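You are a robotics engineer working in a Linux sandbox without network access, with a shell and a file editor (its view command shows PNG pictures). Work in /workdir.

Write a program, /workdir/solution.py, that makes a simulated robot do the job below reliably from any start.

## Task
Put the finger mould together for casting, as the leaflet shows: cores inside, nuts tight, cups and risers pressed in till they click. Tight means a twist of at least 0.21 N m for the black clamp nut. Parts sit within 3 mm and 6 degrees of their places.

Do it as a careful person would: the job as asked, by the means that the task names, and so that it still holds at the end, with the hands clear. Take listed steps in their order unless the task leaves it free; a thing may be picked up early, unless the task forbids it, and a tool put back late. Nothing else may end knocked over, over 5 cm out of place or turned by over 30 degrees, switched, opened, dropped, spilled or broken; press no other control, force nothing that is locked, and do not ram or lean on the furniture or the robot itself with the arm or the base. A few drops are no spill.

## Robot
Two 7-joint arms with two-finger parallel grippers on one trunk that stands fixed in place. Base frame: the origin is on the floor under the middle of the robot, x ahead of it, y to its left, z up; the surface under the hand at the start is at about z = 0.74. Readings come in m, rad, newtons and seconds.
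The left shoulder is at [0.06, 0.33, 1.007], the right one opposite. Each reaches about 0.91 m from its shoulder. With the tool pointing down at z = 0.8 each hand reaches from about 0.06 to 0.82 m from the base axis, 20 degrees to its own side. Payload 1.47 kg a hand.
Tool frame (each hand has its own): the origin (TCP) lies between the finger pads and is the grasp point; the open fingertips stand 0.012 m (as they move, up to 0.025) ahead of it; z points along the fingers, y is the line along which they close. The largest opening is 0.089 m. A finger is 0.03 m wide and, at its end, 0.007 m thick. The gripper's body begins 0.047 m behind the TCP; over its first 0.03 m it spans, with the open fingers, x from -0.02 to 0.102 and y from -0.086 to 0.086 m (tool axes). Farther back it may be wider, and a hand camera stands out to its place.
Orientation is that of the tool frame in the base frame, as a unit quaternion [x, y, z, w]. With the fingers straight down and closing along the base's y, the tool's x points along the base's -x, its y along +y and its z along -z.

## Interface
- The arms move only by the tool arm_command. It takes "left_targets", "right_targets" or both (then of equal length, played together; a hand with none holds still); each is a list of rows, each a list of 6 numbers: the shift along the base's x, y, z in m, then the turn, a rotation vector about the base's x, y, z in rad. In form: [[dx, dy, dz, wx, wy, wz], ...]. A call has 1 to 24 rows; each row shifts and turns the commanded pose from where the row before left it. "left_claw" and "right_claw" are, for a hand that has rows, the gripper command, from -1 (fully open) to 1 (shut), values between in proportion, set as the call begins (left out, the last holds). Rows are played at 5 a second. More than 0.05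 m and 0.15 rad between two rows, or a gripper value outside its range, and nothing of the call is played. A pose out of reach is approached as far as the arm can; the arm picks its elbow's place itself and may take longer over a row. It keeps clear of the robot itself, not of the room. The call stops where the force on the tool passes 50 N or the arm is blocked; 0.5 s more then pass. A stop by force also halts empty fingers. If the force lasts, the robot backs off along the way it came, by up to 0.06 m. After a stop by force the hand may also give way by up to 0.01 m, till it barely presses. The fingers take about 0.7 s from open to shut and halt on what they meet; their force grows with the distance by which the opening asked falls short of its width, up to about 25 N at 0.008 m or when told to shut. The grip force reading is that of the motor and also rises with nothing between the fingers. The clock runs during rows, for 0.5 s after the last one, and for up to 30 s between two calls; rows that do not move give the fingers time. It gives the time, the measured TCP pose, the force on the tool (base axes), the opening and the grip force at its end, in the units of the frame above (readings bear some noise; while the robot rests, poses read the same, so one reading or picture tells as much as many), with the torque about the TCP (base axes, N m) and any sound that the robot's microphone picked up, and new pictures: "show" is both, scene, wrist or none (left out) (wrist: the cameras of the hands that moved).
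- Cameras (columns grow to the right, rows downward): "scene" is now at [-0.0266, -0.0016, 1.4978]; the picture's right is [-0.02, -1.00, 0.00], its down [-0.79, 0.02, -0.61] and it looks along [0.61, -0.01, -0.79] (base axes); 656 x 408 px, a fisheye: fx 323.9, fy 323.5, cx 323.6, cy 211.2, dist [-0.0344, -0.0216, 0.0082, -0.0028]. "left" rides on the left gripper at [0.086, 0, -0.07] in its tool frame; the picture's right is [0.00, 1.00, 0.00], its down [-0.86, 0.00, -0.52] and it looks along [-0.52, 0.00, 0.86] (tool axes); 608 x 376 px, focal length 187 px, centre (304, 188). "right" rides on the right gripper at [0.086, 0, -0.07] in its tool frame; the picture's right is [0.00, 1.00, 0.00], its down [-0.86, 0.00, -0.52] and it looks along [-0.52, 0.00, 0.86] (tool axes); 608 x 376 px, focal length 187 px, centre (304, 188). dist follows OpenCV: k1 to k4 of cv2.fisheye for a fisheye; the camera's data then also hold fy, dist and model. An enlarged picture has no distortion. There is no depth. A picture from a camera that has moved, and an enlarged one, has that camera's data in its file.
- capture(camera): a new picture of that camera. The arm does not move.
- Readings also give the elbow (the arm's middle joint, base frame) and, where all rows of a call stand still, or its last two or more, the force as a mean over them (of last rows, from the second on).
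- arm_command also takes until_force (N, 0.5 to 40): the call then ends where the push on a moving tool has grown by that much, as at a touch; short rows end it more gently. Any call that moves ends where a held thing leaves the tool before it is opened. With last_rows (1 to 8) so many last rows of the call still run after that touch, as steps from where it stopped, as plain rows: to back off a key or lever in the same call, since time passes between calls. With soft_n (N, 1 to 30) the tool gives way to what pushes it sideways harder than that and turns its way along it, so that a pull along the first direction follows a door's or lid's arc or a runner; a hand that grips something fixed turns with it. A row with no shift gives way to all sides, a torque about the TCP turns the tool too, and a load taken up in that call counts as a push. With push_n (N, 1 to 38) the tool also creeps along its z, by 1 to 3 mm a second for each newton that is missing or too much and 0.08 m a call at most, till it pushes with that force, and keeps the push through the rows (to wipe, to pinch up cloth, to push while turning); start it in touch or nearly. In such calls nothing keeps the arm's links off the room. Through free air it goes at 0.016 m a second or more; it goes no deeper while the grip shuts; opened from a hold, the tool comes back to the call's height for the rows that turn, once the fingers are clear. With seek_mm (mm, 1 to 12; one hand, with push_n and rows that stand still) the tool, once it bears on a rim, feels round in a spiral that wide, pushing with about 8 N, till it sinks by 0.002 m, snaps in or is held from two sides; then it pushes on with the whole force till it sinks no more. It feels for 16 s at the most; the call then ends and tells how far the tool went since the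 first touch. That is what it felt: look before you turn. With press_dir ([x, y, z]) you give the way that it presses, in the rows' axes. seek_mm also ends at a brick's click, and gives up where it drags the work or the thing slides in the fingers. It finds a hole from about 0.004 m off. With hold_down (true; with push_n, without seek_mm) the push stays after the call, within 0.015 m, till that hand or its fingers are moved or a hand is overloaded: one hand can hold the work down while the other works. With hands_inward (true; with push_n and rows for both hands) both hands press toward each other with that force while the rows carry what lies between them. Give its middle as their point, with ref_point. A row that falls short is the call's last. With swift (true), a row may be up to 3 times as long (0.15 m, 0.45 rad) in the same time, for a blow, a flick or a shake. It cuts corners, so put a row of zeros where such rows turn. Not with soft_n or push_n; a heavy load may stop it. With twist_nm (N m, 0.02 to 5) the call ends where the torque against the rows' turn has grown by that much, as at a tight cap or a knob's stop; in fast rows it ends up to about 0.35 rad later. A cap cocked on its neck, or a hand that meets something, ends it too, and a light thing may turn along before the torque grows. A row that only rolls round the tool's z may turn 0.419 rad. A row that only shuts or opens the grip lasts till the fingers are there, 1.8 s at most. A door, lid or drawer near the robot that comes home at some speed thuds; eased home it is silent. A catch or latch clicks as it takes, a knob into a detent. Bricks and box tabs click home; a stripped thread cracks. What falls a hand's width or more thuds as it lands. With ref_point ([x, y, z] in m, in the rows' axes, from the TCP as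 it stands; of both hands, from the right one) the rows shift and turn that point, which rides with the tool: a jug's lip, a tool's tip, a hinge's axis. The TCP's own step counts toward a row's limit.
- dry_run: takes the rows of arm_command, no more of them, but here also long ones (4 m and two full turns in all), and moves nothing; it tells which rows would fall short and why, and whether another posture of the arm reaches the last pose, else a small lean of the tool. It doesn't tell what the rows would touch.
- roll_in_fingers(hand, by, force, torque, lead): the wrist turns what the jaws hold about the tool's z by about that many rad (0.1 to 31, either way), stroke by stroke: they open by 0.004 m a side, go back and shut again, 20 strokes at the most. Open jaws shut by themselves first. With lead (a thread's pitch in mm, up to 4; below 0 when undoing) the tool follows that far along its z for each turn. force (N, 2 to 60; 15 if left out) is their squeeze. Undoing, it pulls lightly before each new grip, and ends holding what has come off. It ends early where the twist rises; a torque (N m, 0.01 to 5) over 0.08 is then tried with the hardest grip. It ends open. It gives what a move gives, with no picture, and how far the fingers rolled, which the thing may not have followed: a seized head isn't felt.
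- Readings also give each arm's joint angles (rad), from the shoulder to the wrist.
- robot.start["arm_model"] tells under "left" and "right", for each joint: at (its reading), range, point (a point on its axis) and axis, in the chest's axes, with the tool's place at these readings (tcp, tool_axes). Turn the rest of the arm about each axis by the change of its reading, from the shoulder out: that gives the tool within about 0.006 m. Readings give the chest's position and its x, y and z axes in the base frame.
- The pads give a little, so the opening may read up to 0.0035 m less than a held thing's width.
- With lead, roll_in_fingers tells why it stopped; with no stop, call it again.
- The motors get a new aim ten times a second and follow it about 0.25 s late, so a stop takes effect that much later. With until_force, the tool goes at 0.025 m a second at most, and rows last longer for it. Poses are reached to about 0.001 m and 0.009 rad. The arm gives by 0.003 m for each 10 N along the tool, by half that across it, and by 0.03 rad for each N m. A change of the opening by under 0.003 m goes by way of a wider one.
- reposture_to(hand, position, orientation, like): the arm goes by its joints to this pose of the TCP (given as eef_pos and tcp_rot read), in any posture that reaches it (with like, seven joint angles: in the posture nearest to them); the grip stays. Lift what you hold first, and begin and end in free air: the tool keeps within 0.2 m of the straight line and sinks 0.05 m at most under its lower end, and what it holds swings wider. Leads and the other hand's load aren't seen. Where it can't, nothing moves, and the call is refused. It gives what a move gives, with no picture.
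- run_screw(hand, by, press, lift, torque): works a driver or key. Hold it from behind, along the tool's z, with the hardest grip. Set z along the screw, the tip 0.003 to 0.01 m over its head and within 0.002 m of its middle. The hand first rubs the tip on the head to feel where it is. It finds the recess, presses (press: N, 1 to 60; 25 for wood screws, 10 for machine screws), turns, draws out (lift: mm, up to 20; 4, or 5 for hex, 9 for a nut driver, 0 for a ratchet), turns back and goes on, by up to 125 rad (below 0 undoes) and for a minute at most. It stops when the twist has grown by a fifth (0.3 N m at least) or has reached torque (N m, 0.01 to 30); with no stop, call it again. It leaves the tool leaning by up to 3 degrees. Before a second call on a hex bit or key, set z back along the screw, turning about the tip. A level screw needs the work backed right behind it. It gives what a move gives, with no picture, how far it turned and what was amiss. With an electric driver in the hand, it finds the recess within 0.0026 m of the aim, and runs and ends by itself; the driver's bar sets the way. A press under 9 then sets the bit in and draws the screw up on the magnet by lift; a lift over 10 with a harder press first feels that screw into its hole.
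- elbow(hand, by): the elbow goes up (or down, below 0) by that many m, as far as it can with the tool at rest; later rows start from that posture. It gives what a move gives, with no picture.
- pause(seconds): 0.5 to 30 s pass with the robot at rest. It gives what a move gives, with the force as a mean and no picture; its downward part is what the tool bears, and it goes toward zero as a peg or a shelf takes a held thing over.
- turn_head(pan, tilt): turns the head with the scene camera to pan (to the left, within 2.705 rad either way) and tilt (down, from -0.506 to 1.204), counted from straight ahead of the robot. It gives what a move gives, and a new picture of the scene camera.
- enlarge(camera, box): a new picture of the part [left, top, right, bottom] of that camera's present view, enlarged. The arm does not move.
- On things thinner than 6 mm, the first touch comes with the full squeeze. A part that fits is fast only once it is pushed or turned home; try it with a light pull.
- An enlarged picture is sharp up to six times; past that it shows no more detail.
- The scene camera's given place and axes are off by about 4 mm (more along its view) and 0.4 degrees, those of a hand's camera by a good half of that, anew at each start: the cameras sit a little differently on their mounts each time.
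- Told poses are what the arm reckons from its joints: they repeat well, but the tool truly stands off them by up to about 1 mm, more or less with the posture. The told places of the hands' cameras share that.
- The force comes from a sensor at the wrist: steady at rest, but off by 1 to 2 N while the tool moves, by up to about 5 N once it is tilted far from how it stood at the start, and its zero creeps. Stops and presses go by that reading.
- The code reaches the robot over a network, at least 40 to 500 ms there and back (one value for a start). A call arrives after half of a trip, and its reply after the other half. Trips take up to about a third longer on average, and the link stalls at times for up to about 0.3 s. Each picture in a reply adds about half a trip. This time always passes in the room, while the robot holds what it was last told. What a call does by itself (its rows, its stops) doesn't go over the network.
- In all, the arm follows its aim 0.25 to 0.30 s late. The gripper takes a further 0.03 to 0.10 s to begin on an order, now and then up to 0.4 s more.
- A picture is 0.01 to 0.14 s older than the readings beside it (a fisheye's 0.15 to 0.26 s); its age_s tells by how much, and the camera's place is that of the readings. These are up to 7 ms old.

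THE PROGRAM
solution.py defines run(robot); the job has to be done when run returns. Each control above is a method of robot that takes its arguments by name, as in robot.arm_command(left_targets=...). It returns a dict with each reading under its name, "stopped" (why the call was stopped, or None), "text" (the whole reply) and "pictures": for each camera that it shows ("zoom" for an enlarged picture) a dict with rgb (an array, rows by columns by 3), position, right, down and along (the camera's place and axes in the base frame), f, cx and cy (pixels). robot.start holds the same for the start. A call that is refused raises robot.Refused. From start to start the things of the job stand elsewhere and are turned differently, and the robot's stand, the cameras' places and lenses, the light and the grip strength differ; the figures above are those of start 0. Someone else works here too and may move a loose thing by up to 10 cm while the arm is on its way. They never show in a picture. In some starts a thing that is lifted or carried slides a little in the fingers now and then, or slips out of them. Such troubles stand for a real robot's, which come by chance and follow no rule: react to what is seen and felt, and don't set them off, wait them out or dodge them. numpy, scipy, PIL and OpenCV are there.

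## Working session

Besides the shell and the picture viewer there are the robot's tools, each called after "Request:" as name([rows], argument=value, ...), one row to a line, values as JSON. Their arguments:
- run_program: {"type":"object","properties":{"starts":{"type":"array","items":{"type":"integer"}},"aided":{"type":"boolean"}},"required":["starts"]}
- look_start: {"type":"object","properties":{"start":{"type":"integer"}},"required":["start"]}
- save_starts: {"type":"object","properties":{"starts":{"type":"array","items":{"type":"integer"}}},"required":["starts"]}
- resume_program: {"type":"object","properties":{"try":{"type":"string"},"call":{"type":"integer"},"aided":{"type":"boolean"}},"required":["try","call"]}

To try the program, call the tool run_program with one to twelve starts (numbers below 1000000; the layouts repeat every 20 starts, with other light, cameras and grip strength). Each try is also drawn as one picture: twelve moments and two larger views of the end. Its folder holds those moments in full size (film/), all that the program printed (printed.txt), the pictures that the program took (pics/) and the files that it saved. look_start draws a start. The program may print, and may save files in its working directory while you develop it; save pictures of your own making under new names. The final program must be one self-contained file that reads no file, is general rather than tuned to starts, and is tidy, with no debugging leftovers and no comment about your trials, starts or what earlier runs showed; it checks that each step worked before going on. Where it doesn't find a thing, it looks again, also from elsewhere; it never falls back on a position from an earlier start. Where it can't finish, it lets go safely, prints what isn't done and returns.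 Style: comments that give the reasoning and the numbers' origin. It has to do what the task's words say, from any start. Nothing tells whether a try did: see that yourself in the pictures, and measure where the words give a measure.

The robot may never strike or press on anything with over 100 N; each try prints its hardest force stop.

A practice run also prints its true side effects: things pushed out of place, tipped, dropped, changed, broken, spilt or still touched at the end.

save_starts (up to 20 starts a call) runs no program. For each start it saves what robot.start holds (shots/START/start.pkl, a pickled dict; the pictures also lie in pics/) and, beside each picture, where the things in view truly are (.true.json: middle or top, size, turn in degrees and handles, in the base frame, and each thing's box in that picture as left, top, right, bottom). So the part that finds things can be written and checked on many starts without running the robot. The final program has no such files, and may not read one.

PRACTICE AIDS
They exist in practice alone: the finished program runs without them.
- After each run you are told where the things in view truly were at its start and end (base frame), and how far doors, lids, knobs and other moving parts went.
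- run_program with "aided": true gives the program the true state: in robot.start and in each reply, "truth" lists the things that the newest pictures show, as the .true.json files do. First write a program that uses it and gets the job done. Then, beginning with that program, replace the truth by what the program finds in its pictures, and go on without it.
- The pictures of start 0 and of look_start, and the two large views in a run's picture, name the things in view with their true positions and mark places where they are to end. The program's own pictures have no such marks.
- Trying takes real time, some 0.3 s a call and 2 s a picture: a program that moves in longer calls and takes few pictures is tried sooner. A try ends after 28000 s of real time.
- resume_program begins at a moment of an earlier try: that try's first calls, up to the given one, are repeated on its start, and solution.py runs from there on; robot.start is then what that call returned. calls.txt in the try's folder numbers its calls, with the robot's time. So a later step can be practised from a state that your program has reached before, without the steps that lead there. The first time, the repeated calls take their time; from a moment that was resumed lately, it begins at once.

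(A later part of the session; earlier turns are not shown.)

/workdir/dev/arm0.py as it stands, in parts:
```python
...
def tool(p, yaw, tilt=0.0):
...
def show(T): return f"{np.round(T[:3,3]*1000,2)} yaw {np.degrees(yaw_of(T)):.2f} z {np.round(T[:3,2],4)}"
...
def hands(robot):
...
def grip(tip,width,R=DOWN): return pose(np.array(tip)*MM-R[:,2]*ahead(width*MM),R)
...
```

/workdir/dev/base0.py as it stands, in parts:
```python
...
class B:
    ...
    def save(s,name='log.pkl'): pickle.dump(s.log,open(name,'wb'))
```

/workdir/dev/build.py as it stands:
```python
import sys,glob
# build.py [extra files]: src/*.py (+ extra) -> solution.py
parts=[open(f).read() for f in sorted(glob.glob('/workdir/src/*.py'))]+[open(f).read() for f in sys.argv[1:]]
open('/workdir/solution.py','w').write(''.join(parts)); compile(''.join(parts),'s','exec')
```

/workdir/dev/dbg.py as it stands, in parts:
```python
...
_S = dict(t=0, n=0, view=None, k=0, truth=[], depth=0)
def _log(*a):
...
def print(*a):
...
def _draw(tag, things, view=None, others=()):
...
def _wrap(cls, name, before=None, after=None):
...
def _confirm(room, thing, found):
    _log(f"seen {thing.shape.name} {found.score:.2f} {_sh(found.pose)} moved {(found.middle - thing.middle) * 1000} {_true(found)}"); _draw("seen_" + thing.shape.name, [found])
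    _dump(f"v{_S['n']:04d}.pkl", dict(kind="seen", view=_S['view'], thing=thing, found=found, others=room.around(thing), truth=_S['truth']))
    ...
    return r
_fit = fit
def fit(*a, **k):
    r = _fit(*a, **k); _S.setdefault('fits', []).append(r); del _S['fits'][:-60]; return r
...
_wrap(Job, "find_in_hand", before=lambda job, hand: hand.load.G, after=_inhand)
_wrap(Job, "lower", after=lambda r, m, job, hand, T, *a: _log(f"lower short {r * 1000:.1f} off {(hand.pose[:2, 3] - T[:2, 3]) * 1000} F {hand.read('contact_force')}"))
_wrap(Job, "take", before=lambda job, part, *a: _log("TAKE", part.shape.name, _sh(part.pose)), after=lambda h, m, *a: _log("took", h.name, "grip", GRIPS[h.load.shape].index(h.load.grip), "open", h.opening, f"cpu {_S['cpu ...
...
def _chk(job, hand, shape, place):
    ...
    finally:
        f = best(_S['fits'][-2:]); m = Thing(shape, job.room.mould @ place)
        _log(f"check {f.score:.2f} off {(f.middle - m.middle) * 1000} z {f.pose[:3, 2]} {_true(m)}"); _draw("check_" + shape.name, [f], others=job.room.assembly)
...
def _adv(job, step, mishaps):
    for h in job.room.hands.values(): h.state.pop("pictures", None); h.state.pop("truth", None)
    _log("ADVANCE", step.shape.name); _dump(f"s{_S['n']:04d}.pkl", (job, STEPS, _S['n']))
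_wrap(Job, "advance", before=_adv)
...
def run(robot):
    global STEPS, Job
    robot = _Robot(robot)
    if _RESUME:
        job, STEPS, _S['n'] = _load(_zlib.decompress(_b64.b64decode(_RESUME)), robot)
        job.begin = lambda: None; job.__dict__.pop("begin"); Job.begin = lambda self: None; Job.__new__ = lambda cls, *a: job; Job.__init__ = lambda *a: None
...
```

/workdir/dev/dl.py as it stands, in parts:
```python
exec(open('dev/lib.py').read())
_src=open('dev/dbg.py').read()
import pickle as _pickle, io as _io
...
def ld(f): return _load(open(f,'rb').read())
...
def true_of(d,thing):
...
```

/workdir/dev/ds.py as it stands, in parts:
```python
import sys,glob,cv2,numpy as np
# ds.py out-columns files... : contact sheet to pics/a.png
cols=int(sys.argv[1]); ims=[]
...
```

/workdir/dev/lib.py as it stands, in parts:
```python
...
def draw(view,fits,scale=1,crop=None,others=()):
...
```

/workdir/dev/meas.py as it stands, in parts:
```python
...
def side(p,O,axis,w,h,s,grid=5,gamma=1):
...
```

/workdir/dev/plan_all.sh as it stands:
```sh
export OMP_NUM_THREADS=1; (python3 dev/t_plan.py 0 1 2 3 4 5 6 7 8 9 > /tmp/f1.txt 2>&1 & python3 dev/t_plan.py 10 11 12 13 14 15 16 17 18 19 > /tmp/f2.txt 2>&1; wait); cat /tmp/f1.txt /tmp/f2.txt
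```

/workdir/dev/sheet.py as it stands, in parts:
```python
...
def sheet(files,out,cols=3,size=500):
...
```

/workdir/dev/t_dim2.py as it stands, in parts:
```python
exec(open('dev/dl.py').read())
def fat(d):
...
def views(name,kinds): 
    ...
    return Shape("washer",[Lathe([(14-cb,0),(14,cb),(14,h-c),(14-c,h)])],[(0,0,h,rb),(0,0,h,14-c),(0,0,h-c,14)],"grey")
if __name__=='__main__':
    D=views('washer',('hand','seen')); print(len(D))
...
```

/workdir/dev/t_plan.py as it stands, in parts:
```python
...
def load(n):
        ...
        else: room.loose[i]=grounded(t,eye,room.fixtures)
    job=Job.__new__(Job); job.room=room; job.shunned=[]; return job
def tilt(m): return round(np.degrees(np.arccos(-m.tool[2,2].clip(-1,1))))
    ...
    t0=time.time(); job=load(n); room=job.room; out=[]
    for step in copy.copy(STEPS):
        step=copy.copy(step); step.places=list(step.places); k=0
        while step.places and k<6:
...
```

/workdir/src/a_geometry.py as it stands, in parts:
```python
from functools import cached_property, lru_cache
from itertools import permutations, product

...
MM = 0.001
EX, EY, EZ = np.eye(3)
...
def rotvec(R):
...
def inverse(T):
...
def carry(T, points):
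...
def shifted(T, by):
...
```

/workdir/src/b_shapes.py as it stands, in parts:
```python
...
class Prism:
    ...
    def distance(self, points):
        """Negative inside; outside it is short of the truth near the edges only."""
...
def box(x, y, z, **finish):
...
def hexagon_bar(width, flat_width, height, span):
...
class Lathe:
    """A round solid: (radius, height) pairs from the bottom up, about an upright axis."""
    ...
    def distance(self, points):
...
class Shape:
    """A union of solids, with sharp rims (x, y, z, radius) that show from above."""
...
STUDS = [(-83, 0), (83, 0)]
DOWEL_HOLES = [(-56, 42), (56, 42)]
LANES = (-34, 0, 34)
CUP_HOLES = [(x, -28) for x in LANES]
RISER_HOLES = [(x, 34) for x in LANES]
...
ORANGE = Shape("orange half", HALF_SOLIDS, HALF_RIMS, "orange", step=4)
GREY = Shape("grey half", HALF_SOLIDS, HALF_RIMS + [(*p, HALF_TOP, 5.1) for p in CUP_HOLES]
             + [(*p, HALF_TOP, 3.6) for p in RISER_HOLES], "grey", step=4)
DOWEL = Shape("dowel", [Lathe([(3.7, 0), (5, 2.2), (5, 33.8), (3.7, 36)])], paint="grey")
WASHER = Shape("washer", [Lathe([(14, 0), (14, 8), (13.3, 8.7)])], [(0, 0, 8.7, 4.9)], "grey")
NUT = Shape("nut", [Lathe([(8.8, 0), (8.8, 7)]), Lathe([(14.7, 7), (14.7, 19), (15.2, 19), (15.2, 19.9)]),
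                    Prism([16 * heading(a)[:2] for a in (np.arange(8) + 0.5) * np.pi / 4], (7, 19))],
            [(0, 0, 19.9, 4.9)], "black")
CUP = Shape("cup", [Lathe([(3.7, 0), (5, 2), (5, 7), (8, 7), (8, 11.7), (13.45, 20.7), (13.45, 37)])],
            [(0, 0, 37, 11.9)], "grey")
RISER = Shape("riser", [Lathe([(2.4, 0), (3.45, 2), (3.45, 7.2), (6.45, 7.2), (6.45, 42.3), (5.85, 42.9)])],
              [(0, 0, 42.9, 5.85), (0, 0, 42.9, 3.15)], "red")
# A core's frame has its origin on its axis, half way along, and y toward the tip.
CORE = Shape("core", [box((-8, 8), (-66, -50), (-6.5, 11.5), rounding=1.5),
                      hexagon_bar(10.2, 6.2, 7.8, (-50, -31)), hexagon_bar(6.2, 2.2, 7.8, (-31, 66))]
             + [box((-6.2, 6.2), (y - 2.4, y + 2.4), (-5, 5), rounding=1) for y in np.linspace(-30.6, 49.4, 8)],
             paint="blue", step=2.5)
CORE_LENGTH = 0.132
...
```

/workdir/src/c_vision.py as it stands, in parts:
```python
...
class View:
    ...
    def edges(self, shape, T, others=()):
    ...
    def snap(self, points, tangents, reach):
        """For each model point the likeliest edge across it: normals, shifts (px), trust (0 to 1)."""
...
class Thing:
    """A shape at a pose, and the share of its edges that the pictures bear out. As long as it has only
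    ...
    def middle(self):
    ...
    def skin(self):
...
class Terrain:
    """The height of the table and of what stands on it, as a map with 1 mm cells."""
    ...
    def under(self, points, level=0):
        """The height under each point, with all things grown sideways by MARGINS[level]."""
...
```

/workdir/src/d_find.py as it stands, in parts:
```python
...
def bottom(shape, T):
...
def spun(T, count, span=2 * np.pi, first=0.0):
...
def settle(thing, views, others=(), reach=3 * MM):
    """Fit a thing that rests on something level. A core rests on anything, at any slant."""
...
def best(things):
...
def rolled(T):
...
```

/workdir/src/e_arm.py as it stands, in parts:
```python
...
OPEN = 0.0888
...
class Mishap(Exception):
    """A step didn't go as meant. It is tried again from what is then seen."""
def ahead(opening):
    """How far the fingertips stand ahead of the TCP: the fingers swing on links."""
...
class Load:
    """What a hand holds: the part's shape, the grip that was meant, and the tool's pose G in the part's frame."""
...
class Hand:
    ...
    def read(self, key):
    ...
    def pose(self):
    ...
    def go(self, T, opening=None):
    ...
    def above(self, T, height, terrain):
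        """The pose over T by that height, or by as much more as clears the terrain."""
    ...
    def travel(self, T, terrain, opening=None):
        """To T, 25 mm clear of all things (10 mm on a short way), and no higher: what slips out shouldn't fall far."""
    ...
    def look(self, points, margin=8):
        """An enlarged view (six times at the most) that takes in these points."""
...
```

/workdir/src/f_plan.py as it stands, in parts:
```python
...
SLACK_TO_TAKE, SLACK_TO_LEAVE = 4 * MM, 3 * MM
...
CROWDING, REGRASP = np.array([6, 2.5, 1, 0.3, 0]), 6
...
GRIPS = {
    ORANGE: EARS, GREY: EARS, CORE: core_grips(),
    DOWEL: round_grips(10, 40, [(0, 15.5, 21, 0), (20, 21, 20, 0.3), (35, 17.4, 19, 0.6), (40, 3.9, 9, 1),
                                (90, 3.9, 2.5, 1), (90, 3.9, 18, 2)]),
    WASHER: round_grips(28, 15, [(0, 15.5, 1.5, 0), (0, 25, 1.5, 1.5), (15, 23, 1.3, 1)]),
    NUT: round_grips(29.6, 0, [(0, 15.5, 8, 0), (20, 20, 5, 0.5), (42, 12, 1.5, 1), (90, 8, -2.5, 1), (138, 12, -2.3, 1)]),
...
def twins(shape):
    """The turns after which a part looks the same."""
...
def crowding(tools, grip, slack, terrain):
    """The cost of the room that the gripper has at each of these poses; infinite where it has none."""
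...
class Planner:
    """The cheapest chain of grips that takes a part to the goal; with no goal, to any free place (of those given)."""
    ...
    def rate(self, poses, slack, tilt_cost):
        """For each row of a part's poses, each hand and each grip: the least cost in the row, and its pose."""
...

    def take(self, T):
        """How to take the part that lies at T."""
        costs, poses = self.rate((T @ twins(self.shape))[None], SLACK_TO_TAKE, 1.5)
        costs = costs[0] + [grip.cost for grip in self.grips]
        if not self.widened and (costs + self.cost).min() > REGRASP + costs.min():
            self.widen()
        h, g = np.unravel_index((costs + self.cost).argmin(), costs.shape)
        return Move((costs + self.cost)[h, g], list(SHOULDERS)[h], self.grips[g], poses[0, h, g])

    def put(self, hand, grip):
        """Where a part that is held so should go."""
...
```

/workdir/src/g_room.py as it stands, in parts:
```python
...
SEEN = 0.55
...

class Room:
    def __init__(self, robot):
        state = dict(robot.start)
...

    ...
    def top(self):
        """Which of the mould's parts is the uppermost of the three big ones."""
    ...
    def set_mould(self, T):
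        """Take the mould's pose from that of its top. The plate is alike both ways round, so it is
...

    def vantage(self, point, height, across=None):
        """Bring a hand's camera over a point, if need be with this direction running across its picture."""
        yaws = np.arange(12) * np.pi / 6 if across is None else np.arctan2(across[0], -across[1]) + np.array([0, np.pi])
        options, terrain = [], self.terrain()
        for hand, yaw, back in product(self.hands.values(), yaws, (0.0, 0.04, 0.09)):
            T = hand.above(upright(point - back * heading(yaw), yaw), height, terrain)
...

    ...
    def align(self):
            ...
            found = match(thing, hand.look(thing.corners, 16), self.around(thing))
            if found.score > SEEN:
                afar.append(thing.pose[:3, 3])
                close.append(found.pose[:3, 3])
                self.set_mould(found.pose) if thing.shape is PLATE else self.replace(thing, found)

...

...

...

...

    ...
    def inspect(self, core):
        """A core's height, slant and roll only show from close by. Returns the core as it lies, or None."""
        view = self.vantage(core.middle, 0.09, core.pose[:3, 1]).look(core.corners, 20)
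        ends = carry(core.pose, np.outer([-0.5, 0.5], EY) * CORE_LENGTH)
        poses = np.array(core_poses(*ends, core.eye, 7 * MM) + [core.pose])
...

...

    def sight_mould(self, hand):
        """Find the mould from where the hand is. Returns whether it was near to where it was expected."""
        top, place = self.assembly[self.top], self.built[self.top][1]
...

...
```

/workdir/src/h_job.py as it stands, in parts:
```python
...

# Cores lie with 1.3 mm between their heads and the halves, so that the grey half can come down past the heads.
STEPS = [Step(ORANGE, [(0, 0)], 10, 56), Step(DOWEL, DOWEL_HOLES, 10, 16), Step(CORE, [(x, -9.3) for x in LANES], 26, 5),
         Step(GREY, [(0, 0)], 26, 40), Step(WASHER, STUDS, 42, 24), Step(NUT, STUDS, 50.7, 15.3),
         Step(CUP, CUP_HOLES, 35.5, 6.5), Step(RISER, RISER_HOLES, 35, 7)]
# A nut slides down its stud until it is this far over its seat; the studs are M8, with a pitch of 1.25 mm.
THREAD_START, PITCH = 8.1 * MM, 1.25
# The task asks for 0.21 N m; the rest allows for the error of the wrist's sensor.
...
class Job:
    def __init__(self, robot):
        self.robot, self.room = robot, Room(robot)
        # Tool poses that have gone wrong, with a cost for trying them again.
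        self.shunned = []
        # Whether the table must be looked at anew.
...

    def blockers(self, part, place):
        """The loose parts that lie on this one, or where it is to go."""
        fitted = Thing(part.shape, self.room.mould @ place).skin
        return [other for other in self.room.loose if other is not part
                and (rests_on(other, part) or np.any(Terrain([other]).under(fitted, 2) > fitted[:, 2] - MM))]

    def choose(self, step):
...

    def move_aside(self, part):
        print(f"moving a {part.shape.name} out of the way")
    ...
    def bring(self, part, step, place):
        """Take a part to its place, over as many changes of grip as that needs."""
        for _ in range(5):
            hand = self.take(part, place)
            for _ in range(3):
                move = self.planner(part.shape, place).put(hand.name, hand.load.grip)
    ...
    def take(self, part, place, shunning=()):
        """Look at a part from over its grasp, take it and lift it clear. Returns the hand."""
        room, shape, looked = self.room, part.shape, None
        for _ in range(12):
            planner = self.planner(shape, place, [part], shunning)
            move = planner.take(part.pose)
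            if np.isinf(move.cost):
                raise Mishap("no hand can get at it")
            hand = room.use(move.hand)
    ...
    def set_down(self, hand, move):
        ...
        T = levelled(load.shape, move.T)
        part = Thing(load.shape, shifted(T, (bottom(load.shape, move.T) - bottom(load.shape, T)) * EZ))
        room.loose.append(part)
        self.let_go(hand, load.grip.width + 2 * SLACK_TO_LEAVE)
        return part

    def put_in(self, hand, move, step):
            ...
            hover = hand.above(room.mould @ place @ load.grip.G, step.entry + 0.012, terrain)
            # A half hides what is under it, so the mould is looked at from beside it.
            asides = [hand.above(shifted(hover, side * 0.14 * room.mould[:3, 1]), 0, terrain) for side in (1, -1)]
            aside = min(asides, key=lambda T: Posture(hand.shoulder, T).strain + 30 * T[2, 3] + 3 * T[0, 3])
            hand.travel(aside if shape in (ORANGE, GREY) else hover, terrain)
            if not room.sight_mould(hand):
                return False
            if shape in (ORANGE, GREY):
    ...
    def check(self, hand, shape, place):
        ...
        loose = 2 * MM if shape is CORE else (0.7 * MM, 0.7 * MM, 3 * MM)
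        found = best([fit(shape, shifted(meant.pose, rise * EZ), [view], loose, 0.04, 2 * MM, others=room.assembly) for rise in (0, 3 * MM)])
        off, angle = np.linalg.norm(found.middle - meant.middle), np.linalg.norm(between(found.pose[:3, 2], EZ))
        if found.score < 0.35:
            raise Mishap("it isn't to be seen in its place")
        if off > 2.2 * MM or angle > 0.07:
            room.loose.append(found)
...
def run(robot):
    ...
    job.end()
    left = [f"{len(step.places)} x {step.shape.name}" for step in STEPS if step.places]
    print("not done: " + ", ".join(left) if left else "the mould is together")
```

```bash
cd /workdir; cat > dev/ed.py <<'E'
def ed(name,*pairs):
    import glob
    p=glob.glob(f'/workdir/src/{name}_*.py')[0] if len(name)==1 else name; s=open(p).read()
    for a,b in zip(pairs[::2],pairs[1::2]):
        assert s.count(a)==1,(s.count(a),a); s=s.replace(a,b)
    open(p,'w').write(s)
E
python3 - <<'E'
import sys; sys.path.insert(0,'dev')
from ed import ed
ed('b','''WASHER = Shape("washer", [Lathe([(14, 0), (14, 8), (13.3, 8.7)])], [(0, 0, 8.7, 4.9)], "grey")''',
'''WASHER = Shape("washer", [Lathe([(13.45, 0), (14, 0.55), (14, 8.2), (13.3, 8.9)])],
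               [(0, 0, 8.9, 5.15), (0, 0, 8.9, 13.3), (0, 0, 8.2, 14)], "grey")''',
'''CORE_LENGTH = 0.132
''','''CORE_HEAD, CORE_LENGTH = Shape("core's head", CORE.solids[:1]), 0.132
''')
ed('e','''        tip = pose((0, self.opening / 2, ahead(self.opening)))
''','''        # The pads swell round what they hold, and hide up to a millimetre of it on each side.
        tip = pose((0, self.opening / 2 - 1.2 * MM * bool(self.load), ahead(self.opening)))
''')
ed('g','''        found = best([settle(Thing(CORE, R), [view], others, 2 * MM) for R in rolled(best(fits).pose)])
        return self.confirm(core, found)''','''        # The ribs look much alike any way up. The head sits off the axis, so its edges tell the roll.
        fits = [settle(Thing(CORE, R), [view], others, 2 * MM) for R in rolled(best(fits).pose)]
        heads = [fit(CORE_HEAD, found.pose, [view], 0.3 * MM, 0.01, 1.5 * MM, others=[found, *others]) for found in fits]
        return self.confirm(core, fits[np.argmax([found.score + head.score for found, head in zip(fits, heads)])])''')
E
cat > dev/t_roll.py <<'E'
exec(open('dev/dl.py').read())
for f in sorted(sum([glob.glob(f'runs/{p}*/v????.pkl') for p in sys.argv[1:]],[])):
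    d=ld(f)
    if d['found'].shape is not CORE or d['thing'].eye is None: continue
    view,others=d['view'],d['others']; t=true_of(d,d['found'])
    fits = [settle(Thing(CORE, R), [view], others, 2 * MM) for R in rolled(d['found'].pose)]
    heads = [fit(CORE_HEAD, found.pose, [view], 0.3 * MM, 0.01, 1.5 * MM, others=[found, *others]) for found in fits]
    o=np.argsort([-a.score-b.score for a,b in zip(fits,heads)])
    print(f[5:],t and t['tilt'],' | '.join(f"{np.degrees(np.arccos(fits[k].pose[2,2])):3.0f}: {fits[k].score:.2f}+{heads[k].score:.2f}" for k in o))
E
python3 dev/t_roll.py 017
cat > dev/t_hand.py <<'E'
exec(open('dev/dl.py').read())
class H: pass
for f in sorted(sum([glob.glob(f'runs/{p}*/v????h.pkl') for p in sys.argv[2:]],[])):
    d=ld(f); sh=d['found'].shape
    if sh.name[:3] not in sys.argv[1]: continue
    v=d['view']
    if '/017' in f:
        for b in v.blinds[:2]: b.pose=b.pose@pose((0,-1.2*MM,0))
    h=H(); h.load=Load(sh,d['grip'],d['G']); h.pose=v.tool; h.look=lambda *a: v
    Job.find_in_hand(None,h); D=inverse(d['G'])@h.load.G; T=v.tool@inverse(h.load.G); t=true_of(d,Thing(sh,T))
    print(f[5:],sh.name,GRIPS[sh].index(d['grip']),f"{fit(sh,T,[v],1e-5,1e-4,1e-3).score:.2f}",'shift',-D[:3,3]*1000,'turn',-rotvec(D[:3,:3])*1000,'err',t and (carry(T,sh.middle)-t['centre'])@v.tool[:3,:3]*1000)
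E
python3 dev/t_hand.py dow,ris,was,cup 017
```

```text
017_start0/v0029.pkl 1  96: 0.72+0.85 |   4: 0.85+0.70 | 175: 0.80+0.31 |  83: 0.70+0.38
017_start0/v0031.pkl 0   6: 0.78+0.77 |  99: 0.70+0.74 | 174: 0.74+0.37 |  80: 0.65+0.25
017_start0/v0033.pkl 7  11: 0.83+0.69 |  99: 0.68+0.64 | 170: 0.79+0.28 |  80: 0.60+0.26
017_start13/v0030.pkl 0   5: 0.72+0.61 |  97: 0.64+0.63 | 175: 0.71+0.49 |  83: 0.56+0.18
017_start13/v0032.pkl 16  11: 0.82+0.62 | 168: 0.76+0.52 |  87: 0.60+0.68 |  90: 0.50+0.60
017_start13/v0034.pkl 0   2: 0.83+0.83 |  94: 0.72+0.68 | 180: 0.79+0.48 |  86: 0.67+0.24
017_start13/v0165.pkl 175 176: 0.83+0.53 |  85: 0.61+0.48 |   3: 0.77+0.28 |  96: 0.62+0.40
017_start5/v0027.pkl 9  11: 0.86+0.82 |  95: 0.74+0.69 | 170: 0.80+0.26 |  83: 0.69+0.21
017_start5/v0030.pkl 0   4: 0.86+0.82 | 176: 0.86+0.51 |  96: 0.67+0.63 |  84: 0.64+0.29
017_start5/v0035.pkl 0   5: 0.86+0.71 |  96: 0.76+0.67 | 175: 0.82+0.48 |  82: 0.65+0.24
017_start7/v0031.pkl 5   6: 0.86+0.81 | 175: 0.84+0.56 |  93: 0.59+0.76 |  87: 0.55+0.54
017_start7/v0033.pkl 0   2: 0.79+0.81 |  95: 0.73+0.78 | 179: 0.81+0.43 |  85: 0.66+0.27
017_start7/v0036.pkl 0   2: 0.85+0.74 |  95: 0.68+0.72 | 179: 0.85+0.48 |  86: 0.63+0.26
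017_start0/v0101h.pkl dowel 1 0.96 shift [-0.63   0.138 -0.145] turn [ 6.419  4.733 -0.024] err [-0.182  0.069 -0.343]
017_start0/v0121h.pkl dowel 0 0.93 shift [-0.088  0.101 -0.065] turn [ 5.105  6.221 -0.022] err [-0.107  0.212  0.382]
017_start0/v0230h.pkl washer 0 0.94 shift [-0.32   0.037 -0.018] turn [ 0.732  2.902 -0.007] err [-0.439  0.644  0.306]
017_start0/v0253h.pkl washer 0 0.98 shift [-0.829  0.05  -0.197] turn [ 1.958 -3.35  -0.002] err [-1.416  0.184 -0.463]
017_start0/v0321h.pkl cup 4 0.96 shift [ 0.859  0.069 -0.836] turn [ 0.706 14.015  0.688] err [-0.636  0.136  0.669]
017_start0/v0343h.pkl cup 9 0.92 shift [ 0.394  0.043 -0.39 ] turn [-1.951  3.606  4.433] err [-0.553 -0.288  0.056]
017_start0/v0361h.pkl cup 5 0.95 shift [-0.537 -0.117 -0.015] turn [-0.868 19.274  0.976] err [-0.247  0.128 -0.341]
017_start0/v0381h.pkl cup 0 0.96 shift [ 0.305 -0.018 -0.284] turn [-0.291  0.626 -0.001] err [-0.733  0.039 -0.782]
017_start0/v0402h.pkl riser 8 0.90 shift [ 0.309 -0.026  0.181] turn [ 0.034 -2.499 -0.753] err [-0.922 -0.188  0.036]
017_start0/v0422h.pkl riser 7 0.89 shift [ 0.154 -0.164  0.113] turn [ 3.898 -9.103 -1.548] err [-0.755 -0.714 -1.197]
017_start0/v0444h.pkl riser 1 1.00 shift [-0.645 -0.055  0.037] turn [-1.542  9.354  0.001] err [-1.054 -0.18   0.072]
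017_start0/v0465h.pkl riser 1 0.94 shift [-0.519  0.231  0.184] turn [ 8.675  7.829 -0.072] err [-1.186  0.895  0.077]
017_start13/v0073h.pkl dowel 7 0.97 shift [-0.462 -0.07   0.276] turn [ 0.041 10.103  0.653] err [-0.054 -0.747 -0.153]
017_start13/v0094h.pkl dowel 0 0.97 shift [-0.323 -0.158 -0.22 ] turn [-5.178  7.389  0.026] err [-0.193 -0.979  0.119]
017_start5/v0071h.pkl dowel 1 0.97 shift [-0.498  0.171 -0.142] turn [ 9.51   1.865 -0.023] err [ 0.252 -0.818 -0.625]
017_start5/v0091h.pkl dowel 0 0.92 shift [-0.644  0.195 -0.23 ] turn [ 9.95   4.565 -0.052] err [ 0.39  -0.65  -0.008]
017_start5/v0228h.pkl washer 1 0.97 shift [-0.247 -0.015 -0.311] turn [-0.756 -2.326 -0.002] err [-0.714  0.505  0.282]
017_start5/v0235h.pkl washer 1 0.95 shift [ 6.312 -0.009 -1.836] turn [   0.453 -269.513    0.178] err [-0.125  0.558  0.151]
017_start5/v0243h.pkl washer 1 0.92 shift [3.181 0.032 0.455] turn [ 0.048 -5.874  0.014] err [0.092 0.396 0.02 ]
017_start5/v0266h.pkl washer 1 0.94 shift [ 0.112 -0.014 -0.157] turn [ 1.299 -3.921 -0.004] err [-1.074 -1.003  0.356]
017_start7/v0075h.pkl dowel 0 0.78 shift [-0.588 -0.028 -0.116] turn [ 0.329 -4.261 -0.003] err [ 0.448 -0.503 -0.405]
017_start7/v0094h.pkl dowel 0 0.84 shift [-0.074 -0.037 -0.089] turn [-0.     2.153 -0.004] err [ 0.264 -0.272  0.453]
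```

```bash
cd /workdir; cat > dev/t_dim3.py <<'E'
exec(open('dev/t_dim2.py').read().split("if __name__")[0])
P=dict(hw=8,y0=-66,y1=-50,z0=-6.5,z1=11.5,hr=1.5,nw=10.2,nf=6.2,nh=7.8,sw=6.2,sf=2.2,sh=7.8,tip=66,rw=6.2,rh=5,rl=2.4,r0=-30.6,r1=49.4,rr=1)
def core(P):
    globals().update(P)
    return Shape("core", [box((-hw, hw), (y0, y1), (z0, z1), rounding=hr), hexagon_bar(nw, nf, nh, (y1, r0)), hexagon_bar(sw, sf, sh, (r0, tip))]
             + [box((-rw, rw), (y - rl, y + rl), (-rh, rh), rounding=rr) for y in np.linspace(r0, r1, 8)],paint="blue", step=2.5)
D=[d for d in views('core',('seen','check')) if (t:=true_of(d,d['found'])) and t['tilt']<30]
for d in D:
    if d['found'].pose[2,2]<0: d['found']=fit(CORE,rolled(d['found'].pose)[2],[d['view']],.01,.1,2*MM)
D=[d for d in D if d['found'].pose[2,2]>0][:24]; print(len(D))
def resid(shape,poses):
    c=0
    for d,T in zip(D,poses):
        v=d['view']; p,t,w=v.edges(shape,T); n,s,tr=v.snap(p,t,3); sc=v.f/np.linalg.norm(v.eye-T[:3,3])/1000
        c+=np.sum(w*(1-tr*np.exp(-(s/sc/.3)**2)))/np.sum(w)
    return c/len(D)
poses=[d['found'].pose for d in D]
for it in range(4):
    S=core(P); poses=[fit(S,T,[d['view']],.01,.05,1*MM).pose for d,T in zip(D,poses)]
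    for k in P:
        if k in('y0',): continue
        cs=[(resid(core({**P,k:P[k]+e}),poses),e) for e in ((-.5,-.2,0,.2,.5) if it<2 else (-.2,-.1,0,.1,.2))]; P[k]=round(P[k]+min(cs)[1],2)
    print(round(min(cs)[0],3),P,flush=True)
S=core(P); F=[fit(S,T,[d['view']],.01,.05,1*MM) for d,T in zip(D,poses)]; print([round(f.score,2) for f in F])
sheet([draw(D[k]['view'],[F[k]],3,30) for k in (0,2,9)],'pics/a.png',1,1500)
E
OMP_NUM_THREADS=1 timeout 570 python3 dev/t_dim3.py
```

```text
24
0.421 {'hw': 7.8, 'y0': -66, 'y1': -50.5, 'z0': -6.5, 'z1': 11.3, 'hr': 1.7, 'nw': 10.4, 'nf': 6.4, 'nh': 8.0, 'sw': 6.2, 'sf': 2.2, 'sh': 7.8, 'tip': 66, 'rw': 6.2, 'rh': 5.2, 'rl': 2.4, 'r0': -30.8, 'r1': 49.4, 'rr': 1}
0.394 {'hw': 7.8, 'y0': -66, 'y1': -50.5, 'z0': -6.5, 'z1': 11.1, 'hr': 1.7, 'nw': 10.4, 'nf': 6.4, 'nh': 8.0, 'sw': 6.2, 'sf': 2.2, 'sh': 8.0, 'tip': 66, 'rw': 6.2, 'rh': 5.2, 'rl': 2.4, 'r0': -30.8, 'r1': 49.4, 'rr': 1}
0.387 {'hw': 7.8, 'y0': -66, 'y1': -50.6, 'z0': -6.6, 'z1': 11.1, 'hr': 1.8, 'nw': 10.4, 'nf': 6.3, 'nh': 8.1, 'sw': 6.2, 'sf': 2.2, 'sh': 8.0, 'tip': 66, 'rw': 6.3, 'rh': 5.0, 'rl': 2.4, 'r0': -30.8, 'r1': 49.4, 'rr': 1}
0.384 {'hw': 7.8, 'y0': -66, 'y1': -50.6, 'z0': -6.7, 'z1': 11.1, 'hr': 1.9, 'nw': 10.4, 'nf': 6.3, 'nh': 8.1, 'sw': 6.2, 'sf': 2.2, 'sh': 8.0, 'tip': 66, 'rw': 6.3, 'rh': 5.1, 'rl': 2.4, 'r0': -30.8, 'r1': 49.4, 'rr': 1.1}
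[np.float64(0.9), np.float64(0.8), np.float64(0.86), np.float64(0.84), np.float64(0.84), np.float64(0.86), np.float64(0.82), np.float64(0.83), np.float64(0.86), np.float64(0.8), np.float64(0.83), np.float64(0.88), np.float64(0.83), np.float64(0.84), np.float64(0.82), np.float64(0.87), np.float64(0.85), np.float64(0.89), np.float64(0.88), np.float64(0.88), np.float64(0.81), np.float64(0.81), np.float64(0.87), np.float64(0.85)]
```

View /workdir/pics/a.png

```text
read_image /workdir/pics/a.png failed: ret.returncode=1, ret.stderr=b'convert: the picture is 1500x4500 pixels; each side may be at most 4096\n'
```

```bash
cd /workdir; python3 - <<'E'
from PIL import Image
import numpy as np
im=np.array(Image.open('pics/a.png')); out=[]
for k in range(3):
    a=im[k*1500:(k+1)*1500]; r=np.flatnonzero(a.max((1,2))); c=np.flatnonzero(a.max((0,2))); a=a[r[0]:r[-1]+1,c[0]:c[-1]+1]
    if a.shape[0]>a.shape[1]: a=np.rot90(a)
    out.append(np.pad(a,((0,0),(0,1500-a.shape[1]),(0,0))))
Image.fromarray(np.vstack(out)).save('pics/a.png')
E
```

```text
(no output)
```

View /workdir/pics/a.png

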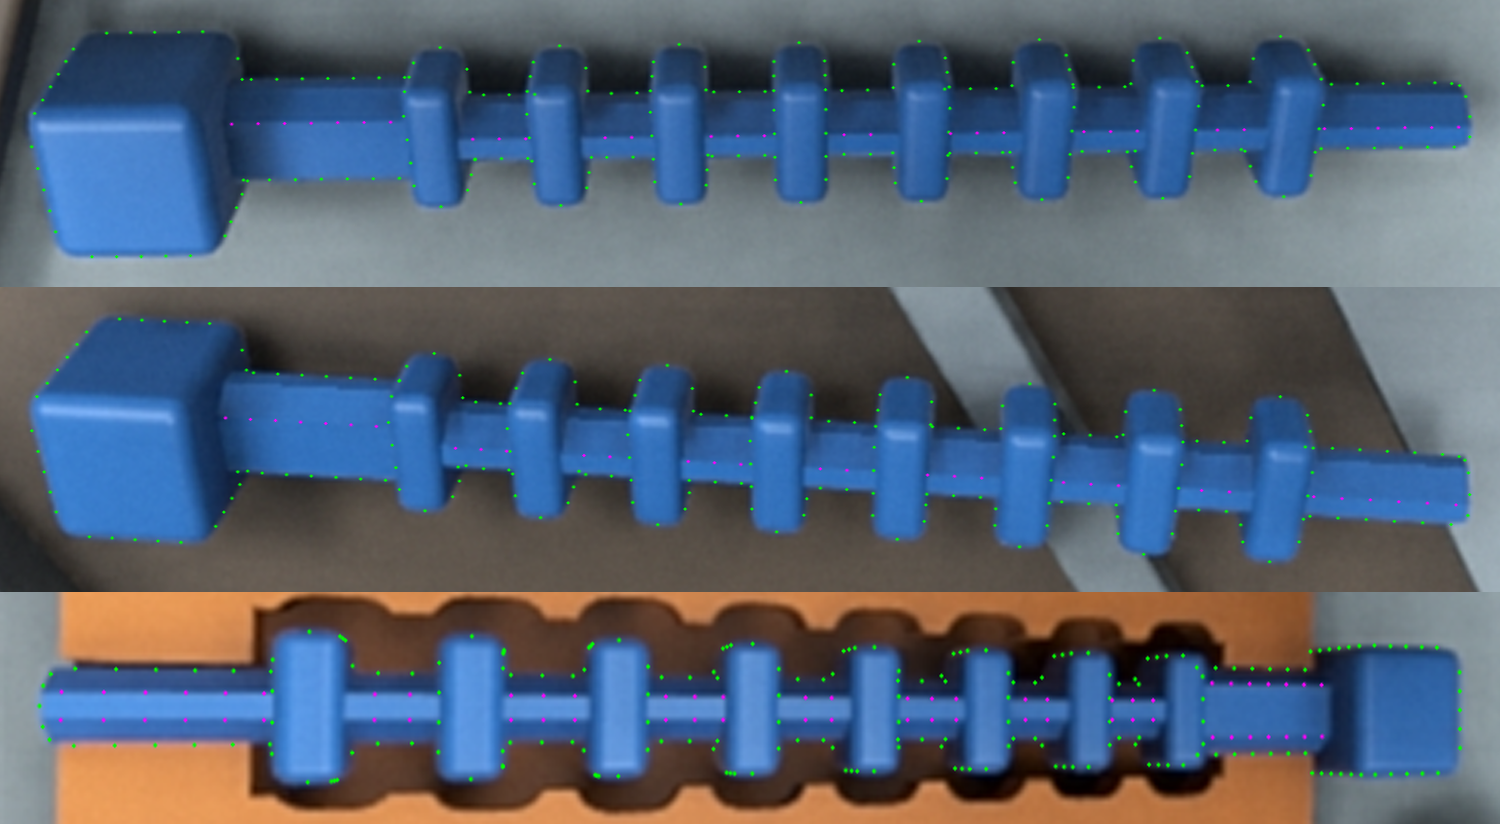

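```bash
cd /workdir; python3 - <<'E'
import sys; sys.path.insert(0,'dev')
from ed import ed
ed('b','''CORE = Shape("core", [box((-8, 8), (-66, -50), (-6.5, 11.5), rounding=1.5),
                      hexagon_bar(10.2, 6.2, 7.8, (-50, -31)), hexagon_bar(6.2, 2.2, 7.8, (-31, 66))]
             + [box((-6.2, 6.2), (y - 2.4, y + 2.4), (-5, 5), rounding=1) for y in np.linspace(-30.6, 49.4, 8)],''',
'''CORE = Shape("core", [box((-7.9, 7.9), (-66, -50.5), (-6.7, 11.1), rounding=1.8),
                      hexagon_bar(10.4, 6.3, 8, (-50.5, -31)), hexagon_bar(6.2, 2.2, 8, (-31, 66))]
             + [box((-6.3, 6.3), (y - 2.4, y + 2.4), (-5.1, 5.1), rounding=1.1) for y in np.linspace(-30.8, 49.4, 8)],''')
ed('g','''    def vantage(self, point, height, across=None):
        """Bring a hand's camera over a point, if need be with this direction running across its picture."""''',
'''    def vantage(self, point, height, across=None, backs=(0.0, 0.04, 0.09)):
        """Bring a hand over a point, if need be with this direction running across its picture.
        The hand may stand back from the point; by 0.086 m, its camera is straight above it."""''',
'''product(self.hands.values(), yaws, (0.0, 0.04, 0.09)):''','''product(self.hands.values(), yaws, backs):''',
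'''        view = self.vantage(core.middle, 0.09, core.pose[:3, 1]).look(core.corners, 20)
''','''        view, plan = (self.vantage(core.middle, 0.07, core.pose[:3, 1], backs).look(core.corners, 20)
                      for backs in ((-0.02, 0.01, 0.03), (0.07, 0.09)))
''',
'''        # The ribs look much alike any way up. The head sits off the axis, so its edges tell the roll.
        fits = [settle(Thing(CORE, R), [view], others, 2 * MM) for R in rolled(best(fits).pose)]
        heads = [fit(CORE_HEAD, found.pose, [view], 0.3 * MM, 0.01, 1.5 * MM, others=[found, *others]) for found in fits]
        return self.confirm(core, fits[np.argmax([found.score + head.score for found, head in zip(fits, heads)])])''',
'''        # The ribs look much alike any way up, but the head sits 2 mm off the axis: the slanted view shows
        # whether it is high or low, and the one from above whether it is to one side.
        fits = [settle(Thing(CORE, R), [view], others, 2 * MM) for R in rolled(best(fits).pose)]
        merits = [roll_merit(found, view, others) + roll_merit(settle(found, [plan], others), plan, others) for found in fits]
        return self.confirm(core, fits[np.argmax(merits)])''',
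'''class Room:
''','''def roll_merit(core, view, others):
    return 2 * core.score + fit(CORE_HEAD, core.pose, [view], 0.3 * MM, 0.01, 1.5 * MM, others=[core, *others]).score


class Room:
''',
'''    def sight_mould(self, hand):
        """Find the mould from where the hand is. Returns whether it was near to where it was expected."""''',
'''    def sight_mould(self, hand, rough=False):
        """Find the mould from where the hand is. Returns whether it was near to where it was expected.
        A rough view, past a half in the hand, errs by up to 3 mm and only tells whether it has been moved."""''',
'''        if found.score > SEEN:
            self.set_mould(found.pose)
            return True''','''        if found.score > SEEN:
            if not rough or np.abs(found.corners - top.corners).max() > 4 * MM:
                self.set_mould(found.pose)
            return True''')
ed('h','''Step(NUT, STUDS, 50.7, 15.3)''','''Step(NUT, STUDS, 51, 15)''',
'''THREAD_START, PITCH = 8.1 * MM, 1.25''','''THREAD_START, PITCH = 7.8 * MM, 1.25''',
'''        """The loose parts that lie on this one, or where it is to go."""
        fitted = Thing(part.shape, self.room.mould @ place).skin
        return [other for other in self.room.loose if other is not part
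                and (rests_on(other, part) or np.any(Terrain([other]).under(fitted, 2) > fitted[:, 2] - MM))]
''','''        """The loose parts that lie on this one, or where it is to go, or that it would shut in there."""
        room, fitted = self.room, Thing(part.shape, self.room.mould @ place)
        before, after = room.terrain(room.loose), Terrain(room.fixtures + room.assembly + [fitted])

        def shut_in(other):
            if np.min(part.shape.distance(carry(inverse(fitted.pose), other.skin))) > 0.05:
                return False
            now, then = (Planner(other.shape, None, terrain, None, ()).grasps(other.pose)[0].min() for terrain in (before, after))
            return then > max(CROWDING[0], now + CROWDING[1])

        return [other for other in room.loose if other is not part and (
            rests_on(other, part) or np.any(Terrain([other]).under(fitted.skin, 2) > fitted.skin[:, 2] - MM) or shut_in(other))]
''',
'''        for _ in range(5):
            hand = self.take(part, place)
''','''        if part.shape in (ORANGE, GREY):
            # A half hides what is under it, so the mould is looked at beforehand, by the hand that will bring it.
            planner = self.planner(part.shape, place, [part])
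            move = planner.take(part.pose)
            hand, terrain = self.room.use(move.hand), self.room.terrain()
            hand.travel(hand.above(planner.put(move.hand, move.grip).tool, step.entry + 0.012, terrain), terrain, OPEN)
            self.room.sight_mould(hand)
        for _ in range(6):
            hand = self.take(part, place)
''',
'''        room, shape, looked = self.room, part.shape, None
        for _ in range(12):''','''        room, shape, looked = self.room, part.shape, None
        if shape is CORE and part.eye is not None:
            part = room.inspect(part)
            if part is None:
                raise Mishap("it isn't where it seemed to be")
        for _ in range(12):''',
'''        part = Thing(load.shape, shifted(T, (bottom(load.shape, move.T) - bottom(load.shape, T)) * EZ))
''','''        part = Thing(load.shape, shifted(T, (bottom(load.shape, move.T) - bottom(load.shape, T)) * EZ))
        # A core tips off its head or rolls as it is let go, so how it lies has to be seen anew.
        part.eye = part.middle + EZ if load.shape is CORE else None
''',
'''            # A half hides what is under it, so the mould is looked at from beside it.
            asides = [hand.above(shifted(hover, side * 0.14''','''            asides = [hand.above(shifted(hover, side * 0.16''',
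'''            if not room.sight_mould(hand):
''','''            if not room.sight_mould(hand, rough=shape in (ORANGE, GREY)):
''',
'''        found = best([fit(shape, shifted(meant.pose, rise * EZ), [view], loose, 0.04, 2 * MM, others=room.assembly) for rise in (0, 3 * MM)])
''','''        starts = [meant.pose @ T for rise in (0, 3 * MM) for T in spun(pose(rise * EZ), 4 if shape is NUT else 1, np.pi / 4)]
        found = best([fit(shape, T, [view], loose, (0.04, 0.04, 0.1), 2 * MM, others=room.assembly) for T in starts])
''',
'''        if off > 2.2 * MM or angle > 0.07:''','''        if off > 2.6 * MM or angle > 0.07:''')
ed('f','''    def take(self, T):
        """How to take the part that lies at T."""
        costs, poses = self.rate((T @ twins(self.shape))[None], SLACK_TO_TAKE, 1.5)
        costs = costs[0] + [grip.cost for grip in self.grips]
''','''    def grasps(self, T):
        """For each hand and grip, the cost of taking the part at T, and which of its twin poses that is meant for."""
        costs, poses = self.rate((T @ twins(self.shape))[None], SLACK_TO_TAKE, 1.5)
        return costs[0] + [grip.cost for grip in self.grips], poses[0]

    def take(self, T):
        """How to take the part that lies at T."""
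        costs, poses = self.grasps(T)
''','poses[0, h, g])','poses[h, g])')
ed('dev/dbg.py','''f = best(_S['fits'][-2:])''','''f = best(_S['fits'][-8 if shape is NUT else -2:])''',
'''F {hand.read('contact_force')}"))''','''F {hand.read('contact_force')} M {m} {hand.read('moment')}"))''',
'''_wrap(Job, "lower", after''','''_wrap(Job, "lower", before=lambda job, hand, *a: hand.read('moment'), after''',
'''_fit = fit
''','''_rm = roll_merit
def roll_merit(core, view, others):
    r = _rm(core, view, others); _S.setdefault('rm', []).append(r)
    if len(_S['rm']) == 8: _log("roll", np.reshape(_S.pop('rm'), (4, 2)).T.round(2).tolist())
    return r
_fit = fit
''',
'''_draw("seen_" + thing.shape.name, [found])''','''_draw("seen_" + thing.shape.name, [found])''')
E
OMP_NUM_THREADS=1 timeout 500 python3 dev/t_plan.py 8 5 17; python3 dev/build.py dev/dbg.py
```

```text
8 16s ASIDE nut r0/0>0 c7.2 | cor r29/5>0 r0/0>0 c8.0 | ris l7/47>43 c6.4 | !!riser [([0.501, 0.048, 0.746], [-1.0, -0.0, 0.0], np.float64(inf))] goal 0.1
5 8s ASIDE nut r0/0>0 c7.2
17 13s cor r13/1>0 r0/0>0 c13.5
```

```bash
cd /workdir; cat > /tmp/t8.py <<'E'
exec(open('dev/t_plan.py').read().split('for n in map')[0])
job=load(8); room=job.room
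r=[t for t in room.loose if t.shape is RISER and abs(t.middle[1]-.048)<.01][0]
print(show(r.pose), show(room.mould)); print([(t.shape.name,t.middle) for t in room.things if np.linalg.norm(t.middle-r.middle)<.1])
def g(t): return Planner(RISER,None,t,None,()).grasps(r.pose)[0].round(1).min(0)
print('all',g(room.terrain([r]))); print(g(room.terrain(room.loose)))
for st in STEPS:
    for p in st.places: room.add(st.shape,p)
    print(st.shape.name,g(room.terrain(room.loose)))
E
python3 /tmp/t8.py
```

```text
[512.23  66.01 746.41] yaw 149.56 z [-0.507 -0.862  0.   ] [417.54  54.83 740.  ] yaw -89.60 z [0. 0. 1.]
[('clamp plate', array([0.418, 0.055, 0.773])), ('riser', array([0.501, 0.048, 0.746])), ('washer', array([0.517, 0.079, 0.744]))]
all [inf inf inf inf inf inf inf 6.4 3.7 3.5 inf inf inf inf inf inf]
[inf inf inf inf inf inf inf 6.4 3.7 3.5 2.2 2.  inf inf inf inf]
orange half [inf inf inf inf inf inf inf inf inf inf 4.7 4.5 inf inf inf inf]
dowel [inf inf inf inf inf inf inf inf inf inf 4.7 4.5 inf inf inf inf]
core [inf inf inf inf inf inf inf inf inf inf 4.7 4.5 inf inf inf inf]
grey half [inf inf inf inf inf inf inf inf inf inf inf inf inf inf inf inf]
washer [inf inf inf inf inf inf inf inf inf inf inf inf inf inf inf inf]
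nut [inf inf inf inf inf inf inf inf inf inf inf inf inf inf inf inf]
cup [inf inf inf inf inf inf inf inf inf inf inf inf inf inf inf inf]
riser [inf inf inf inf inf inf inf inf inf inf inf inf inf inf inf inf]
```

```bash
cd /workdir; python3 - <<'E'
import sys; sys.path.insert(0,'dev')
from ed import ed
s=open('src/h_job.py').read()
a=s.index('    def blockers('); b=s.index('    def move_aside(')
s=s[:a]+'''    def shut_in(self, part):
        """Whether the mould, as it grows until this part's turn, will leave the hand no good room to take it."""
        room = self.room
        if np.min(GREY.distance(carry(inverse(room.mould), part.skin))) > 0.06:
            return False
        earlier = takewhile(lambda step: step.shape is not part.shape, self.steps)
        coming = [Thing(step.shape, room.mould @ place) for step in earlier for place in step.places]
        now, then = (Planner(part.shape, None, Terrain(room.fixtures + room.assembly + more), None, ()).grasps(part.pose)[0].min()
                     for more in ([], coming))
        return then > max(CROWDING[0], now + CROWDING[1])

    def burdens(self, part, place=None):
        """The loose parts that lie on this one, or where it is to go."""
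        fitted = np.empty((0, 3)) if place is None else Thing(part.shape, self.room.mould @ place).skin
        return [other for other in self.room.loose if other is not part
                and (rests_on(other, part) or np.any(Terrain([other]).under(fitted, 2) > fitted[:, 2] - MM))]

    def crowders(self, part, place=None):
        """The loose parts that are in the way of what a hand would do if none of them were there."""
        planner = self.planner(part.shape, place, self.room.loose)
        take = planner.take(part.pose)
        moves = (take, planner.put(take.hand, take.grip)) if np.isfinite(take.cost) else ()
        return [other for move in moves for other in self.room.loose if other is not part
                and crowding(move.tool[None], move.grip, SLACK_TO_TAKE, Terrain([other]))[0] > CROWDING[1]]

    def movable(self, parts, depth=2):
        """One of these parts that can be moved; failing that, one that is in their way; or None."""
        for part in parts:
            if not self.burdens(part) and np.isfinite(self.planner(part.shape, None, [part]).take(part.pose).cost):
                return part
        hindering = [other for part in parts for other in self.burdens(part) + self.crowders(part)] if depth else []
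        return self.movable(hindering, depth - 1) if hindering else None

    def choose(self, step):
        """The next part and its place; or, with no place, a part that is in the way."""
        parts, places = self.parts(step), step.places
        costs = np.array([[self.planner(step.shape, place, [part]).take(part.pose).cost + 50 * bool(self.burdens(part, place))
                           for place in places] for part in parts])
        count = min(costs.shape)
        pairings = [list(zip(rows, columns)) for rows in permutations(range(len(parts)), count)
                    for columns in permutations(range(len(places)), count)]
        pairs = min(pairings, key=lambda pairs: sum(min(costs[pair], 1e3) for pair in pairs))
        # Of the best pairing, a lying part goes first, while the mould still has room for a leaning hand.
        i, k = min(pairs, key=lambda pair: costs[pair] - 15 * (step.shape is not CORE and parts[pair[0]].pose[2, 2] < 0.7))
        hindering = self.burdens(parts[i], places[k]) + list(filter(self.shut_in, self.room.loose))
        if np.isinf(costs[i, k]):
            hindering += [other for part in parts for other in self.crowders(part, places[k])]
        other = self.movable(hindering)
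        if other:
            return other, None
        if np.isinf(costs[i, k]):
            self.shunned.clear()
            raise Mishap("no hand can get at it")
        return parts[i], places[k]

'''+s[b:]
a=s.index('# Cores lie with 1.3'); b=s.index('# A nut slides down')
s=s[:a]+'''# Cores lie with 1.3 mm between their heads and the halves, so that the grey half can come down past the heads.
LEAFLET_STEPS = [(ORANGE, [(0, 0)], 10, 56), (DOWEL, DOWEL_HOLES, 10, 16), (CORE, [(x, -8.9) for x in LANES], 26, 5),
                 (GREY, [(0, 0)], 26, 40), (WASHER, STUDS, 42, 24), (NUT, STUDS, 51, 15),
                 (CUP, CUP_HOLES, 35.5, 6.5), (RISER, RISER_HOLES, 35, 7)]
'''+s[b:]
s=s.replace("        self.robot, self.room = robot, Room(robot)\n","        self.robot, self.room = robot, Room(robot)\n        self.steps = [Step(*step) for step in LEAFLET_STEPS]\n").replace("in STEPS:","in job.steps:").replace("in STEPS if","in job.steps if")
open('src/h_job.py','w').write(s)
ed('a','permutations, product','permutations, product, takewhile')
ed('dev/t_plan.py','job.shunned=[];','job.shunned=[]; job.steps=[Step(*s) for s in LEAFLET_STEPS];','''    for step in copy.copy(STEPS):
        step=copy.copy(step); step.places=list(step.places); k=0''','''    for step in job.steps:
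        k=0''')
ed('dev/dbg.py','(job, STEPS, _S[\'n\']))','(job, _S[\'n\']))','global STEPS, Job','global Job','job, STEPS, _S[\'n\'] = ','job, _S[\'n\'] = ')
E
sh dev/plan_all.sh; python3 dev/build.py dev/dbg.py
```

```text
0 35s cor r6/12>11 c4.3 | cup l7/0>0 r5/33>35 c11.2 | ris r8/0>0 l7/47>43 c13.9
1 18s cor r0/1>0 c4.1 | cor r8/25>24 c4.7 | ris r9/0>0 r7/47>43 c13.9
2 16s cor l13/1>0 l0/0>0 c7.5
3 29s cup r6/0>0 r4/33>35 c11.0 | ris l9/0>0 r7/47>43 c14.4
4 18s ris r8/0>0 l7/47>43 c13.1
5 10s ASIDE nut r0/0>0 c6.2
6 15s ASIDE cor r27/10>14 c8.2 | ASIDE cup r0/0>0 c9.0 | cor l37/45>31 r0/0>0 c11.3
7 11s 
8 33s ASIDE ris r9/0>0 c10.5 | ASIDE nut r0/0>0 c7.2 | cor r29/5>0 r0/0>0 c8.2 | ris l7/47>43 c6.4 | ris r9/0>0 r7/47>43 c12.9
9 18s cor l0/4>0 c6.4 | cor r17/1>0 l0/0>0 c7.4
10 13s 
11 39s cor l19/1>0 r37/45>31 r0/0>0 c16.2 | cor l15/7>0 r37/45>31 r0/0>0 c19.6 | ris l8/0>0 r7/47>43 c12.6
12 27s cor r6/11>11 c4.3 | ris l8/0>0 r7/47>43 c13.4 | ris l9/0>0 r7/47>43 c13.8
13 28s dow r7/50>40 l0/0>0 c14.4 | nut r3/20>20 l1/0>0 c7.3 | cup l6/0>0 r4/33>35 c10.1
14 18s cor l39/46>31 r0/0>0 c10.4 | cor r38/44>31 l0/0>0 c11.0 | cup l5/33>35 c5.0
15 18s cor r13/6>0 r0/0>0 c7.0
16 18s cor r15/1>14 l37/45>31 r0/0>0 c17.4 | nut l0/0>0 c6.3
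17 20s cor r13/1>0 r0/0>0 c13.5
18 22s cor l13/7>0 l0/0>0 c6.9 | cup l7/0>0 r5/33>35 c10.2
19 10s ASIDE cor l6/22>11 c10.3 | ora l1/0>0 c4.2
```

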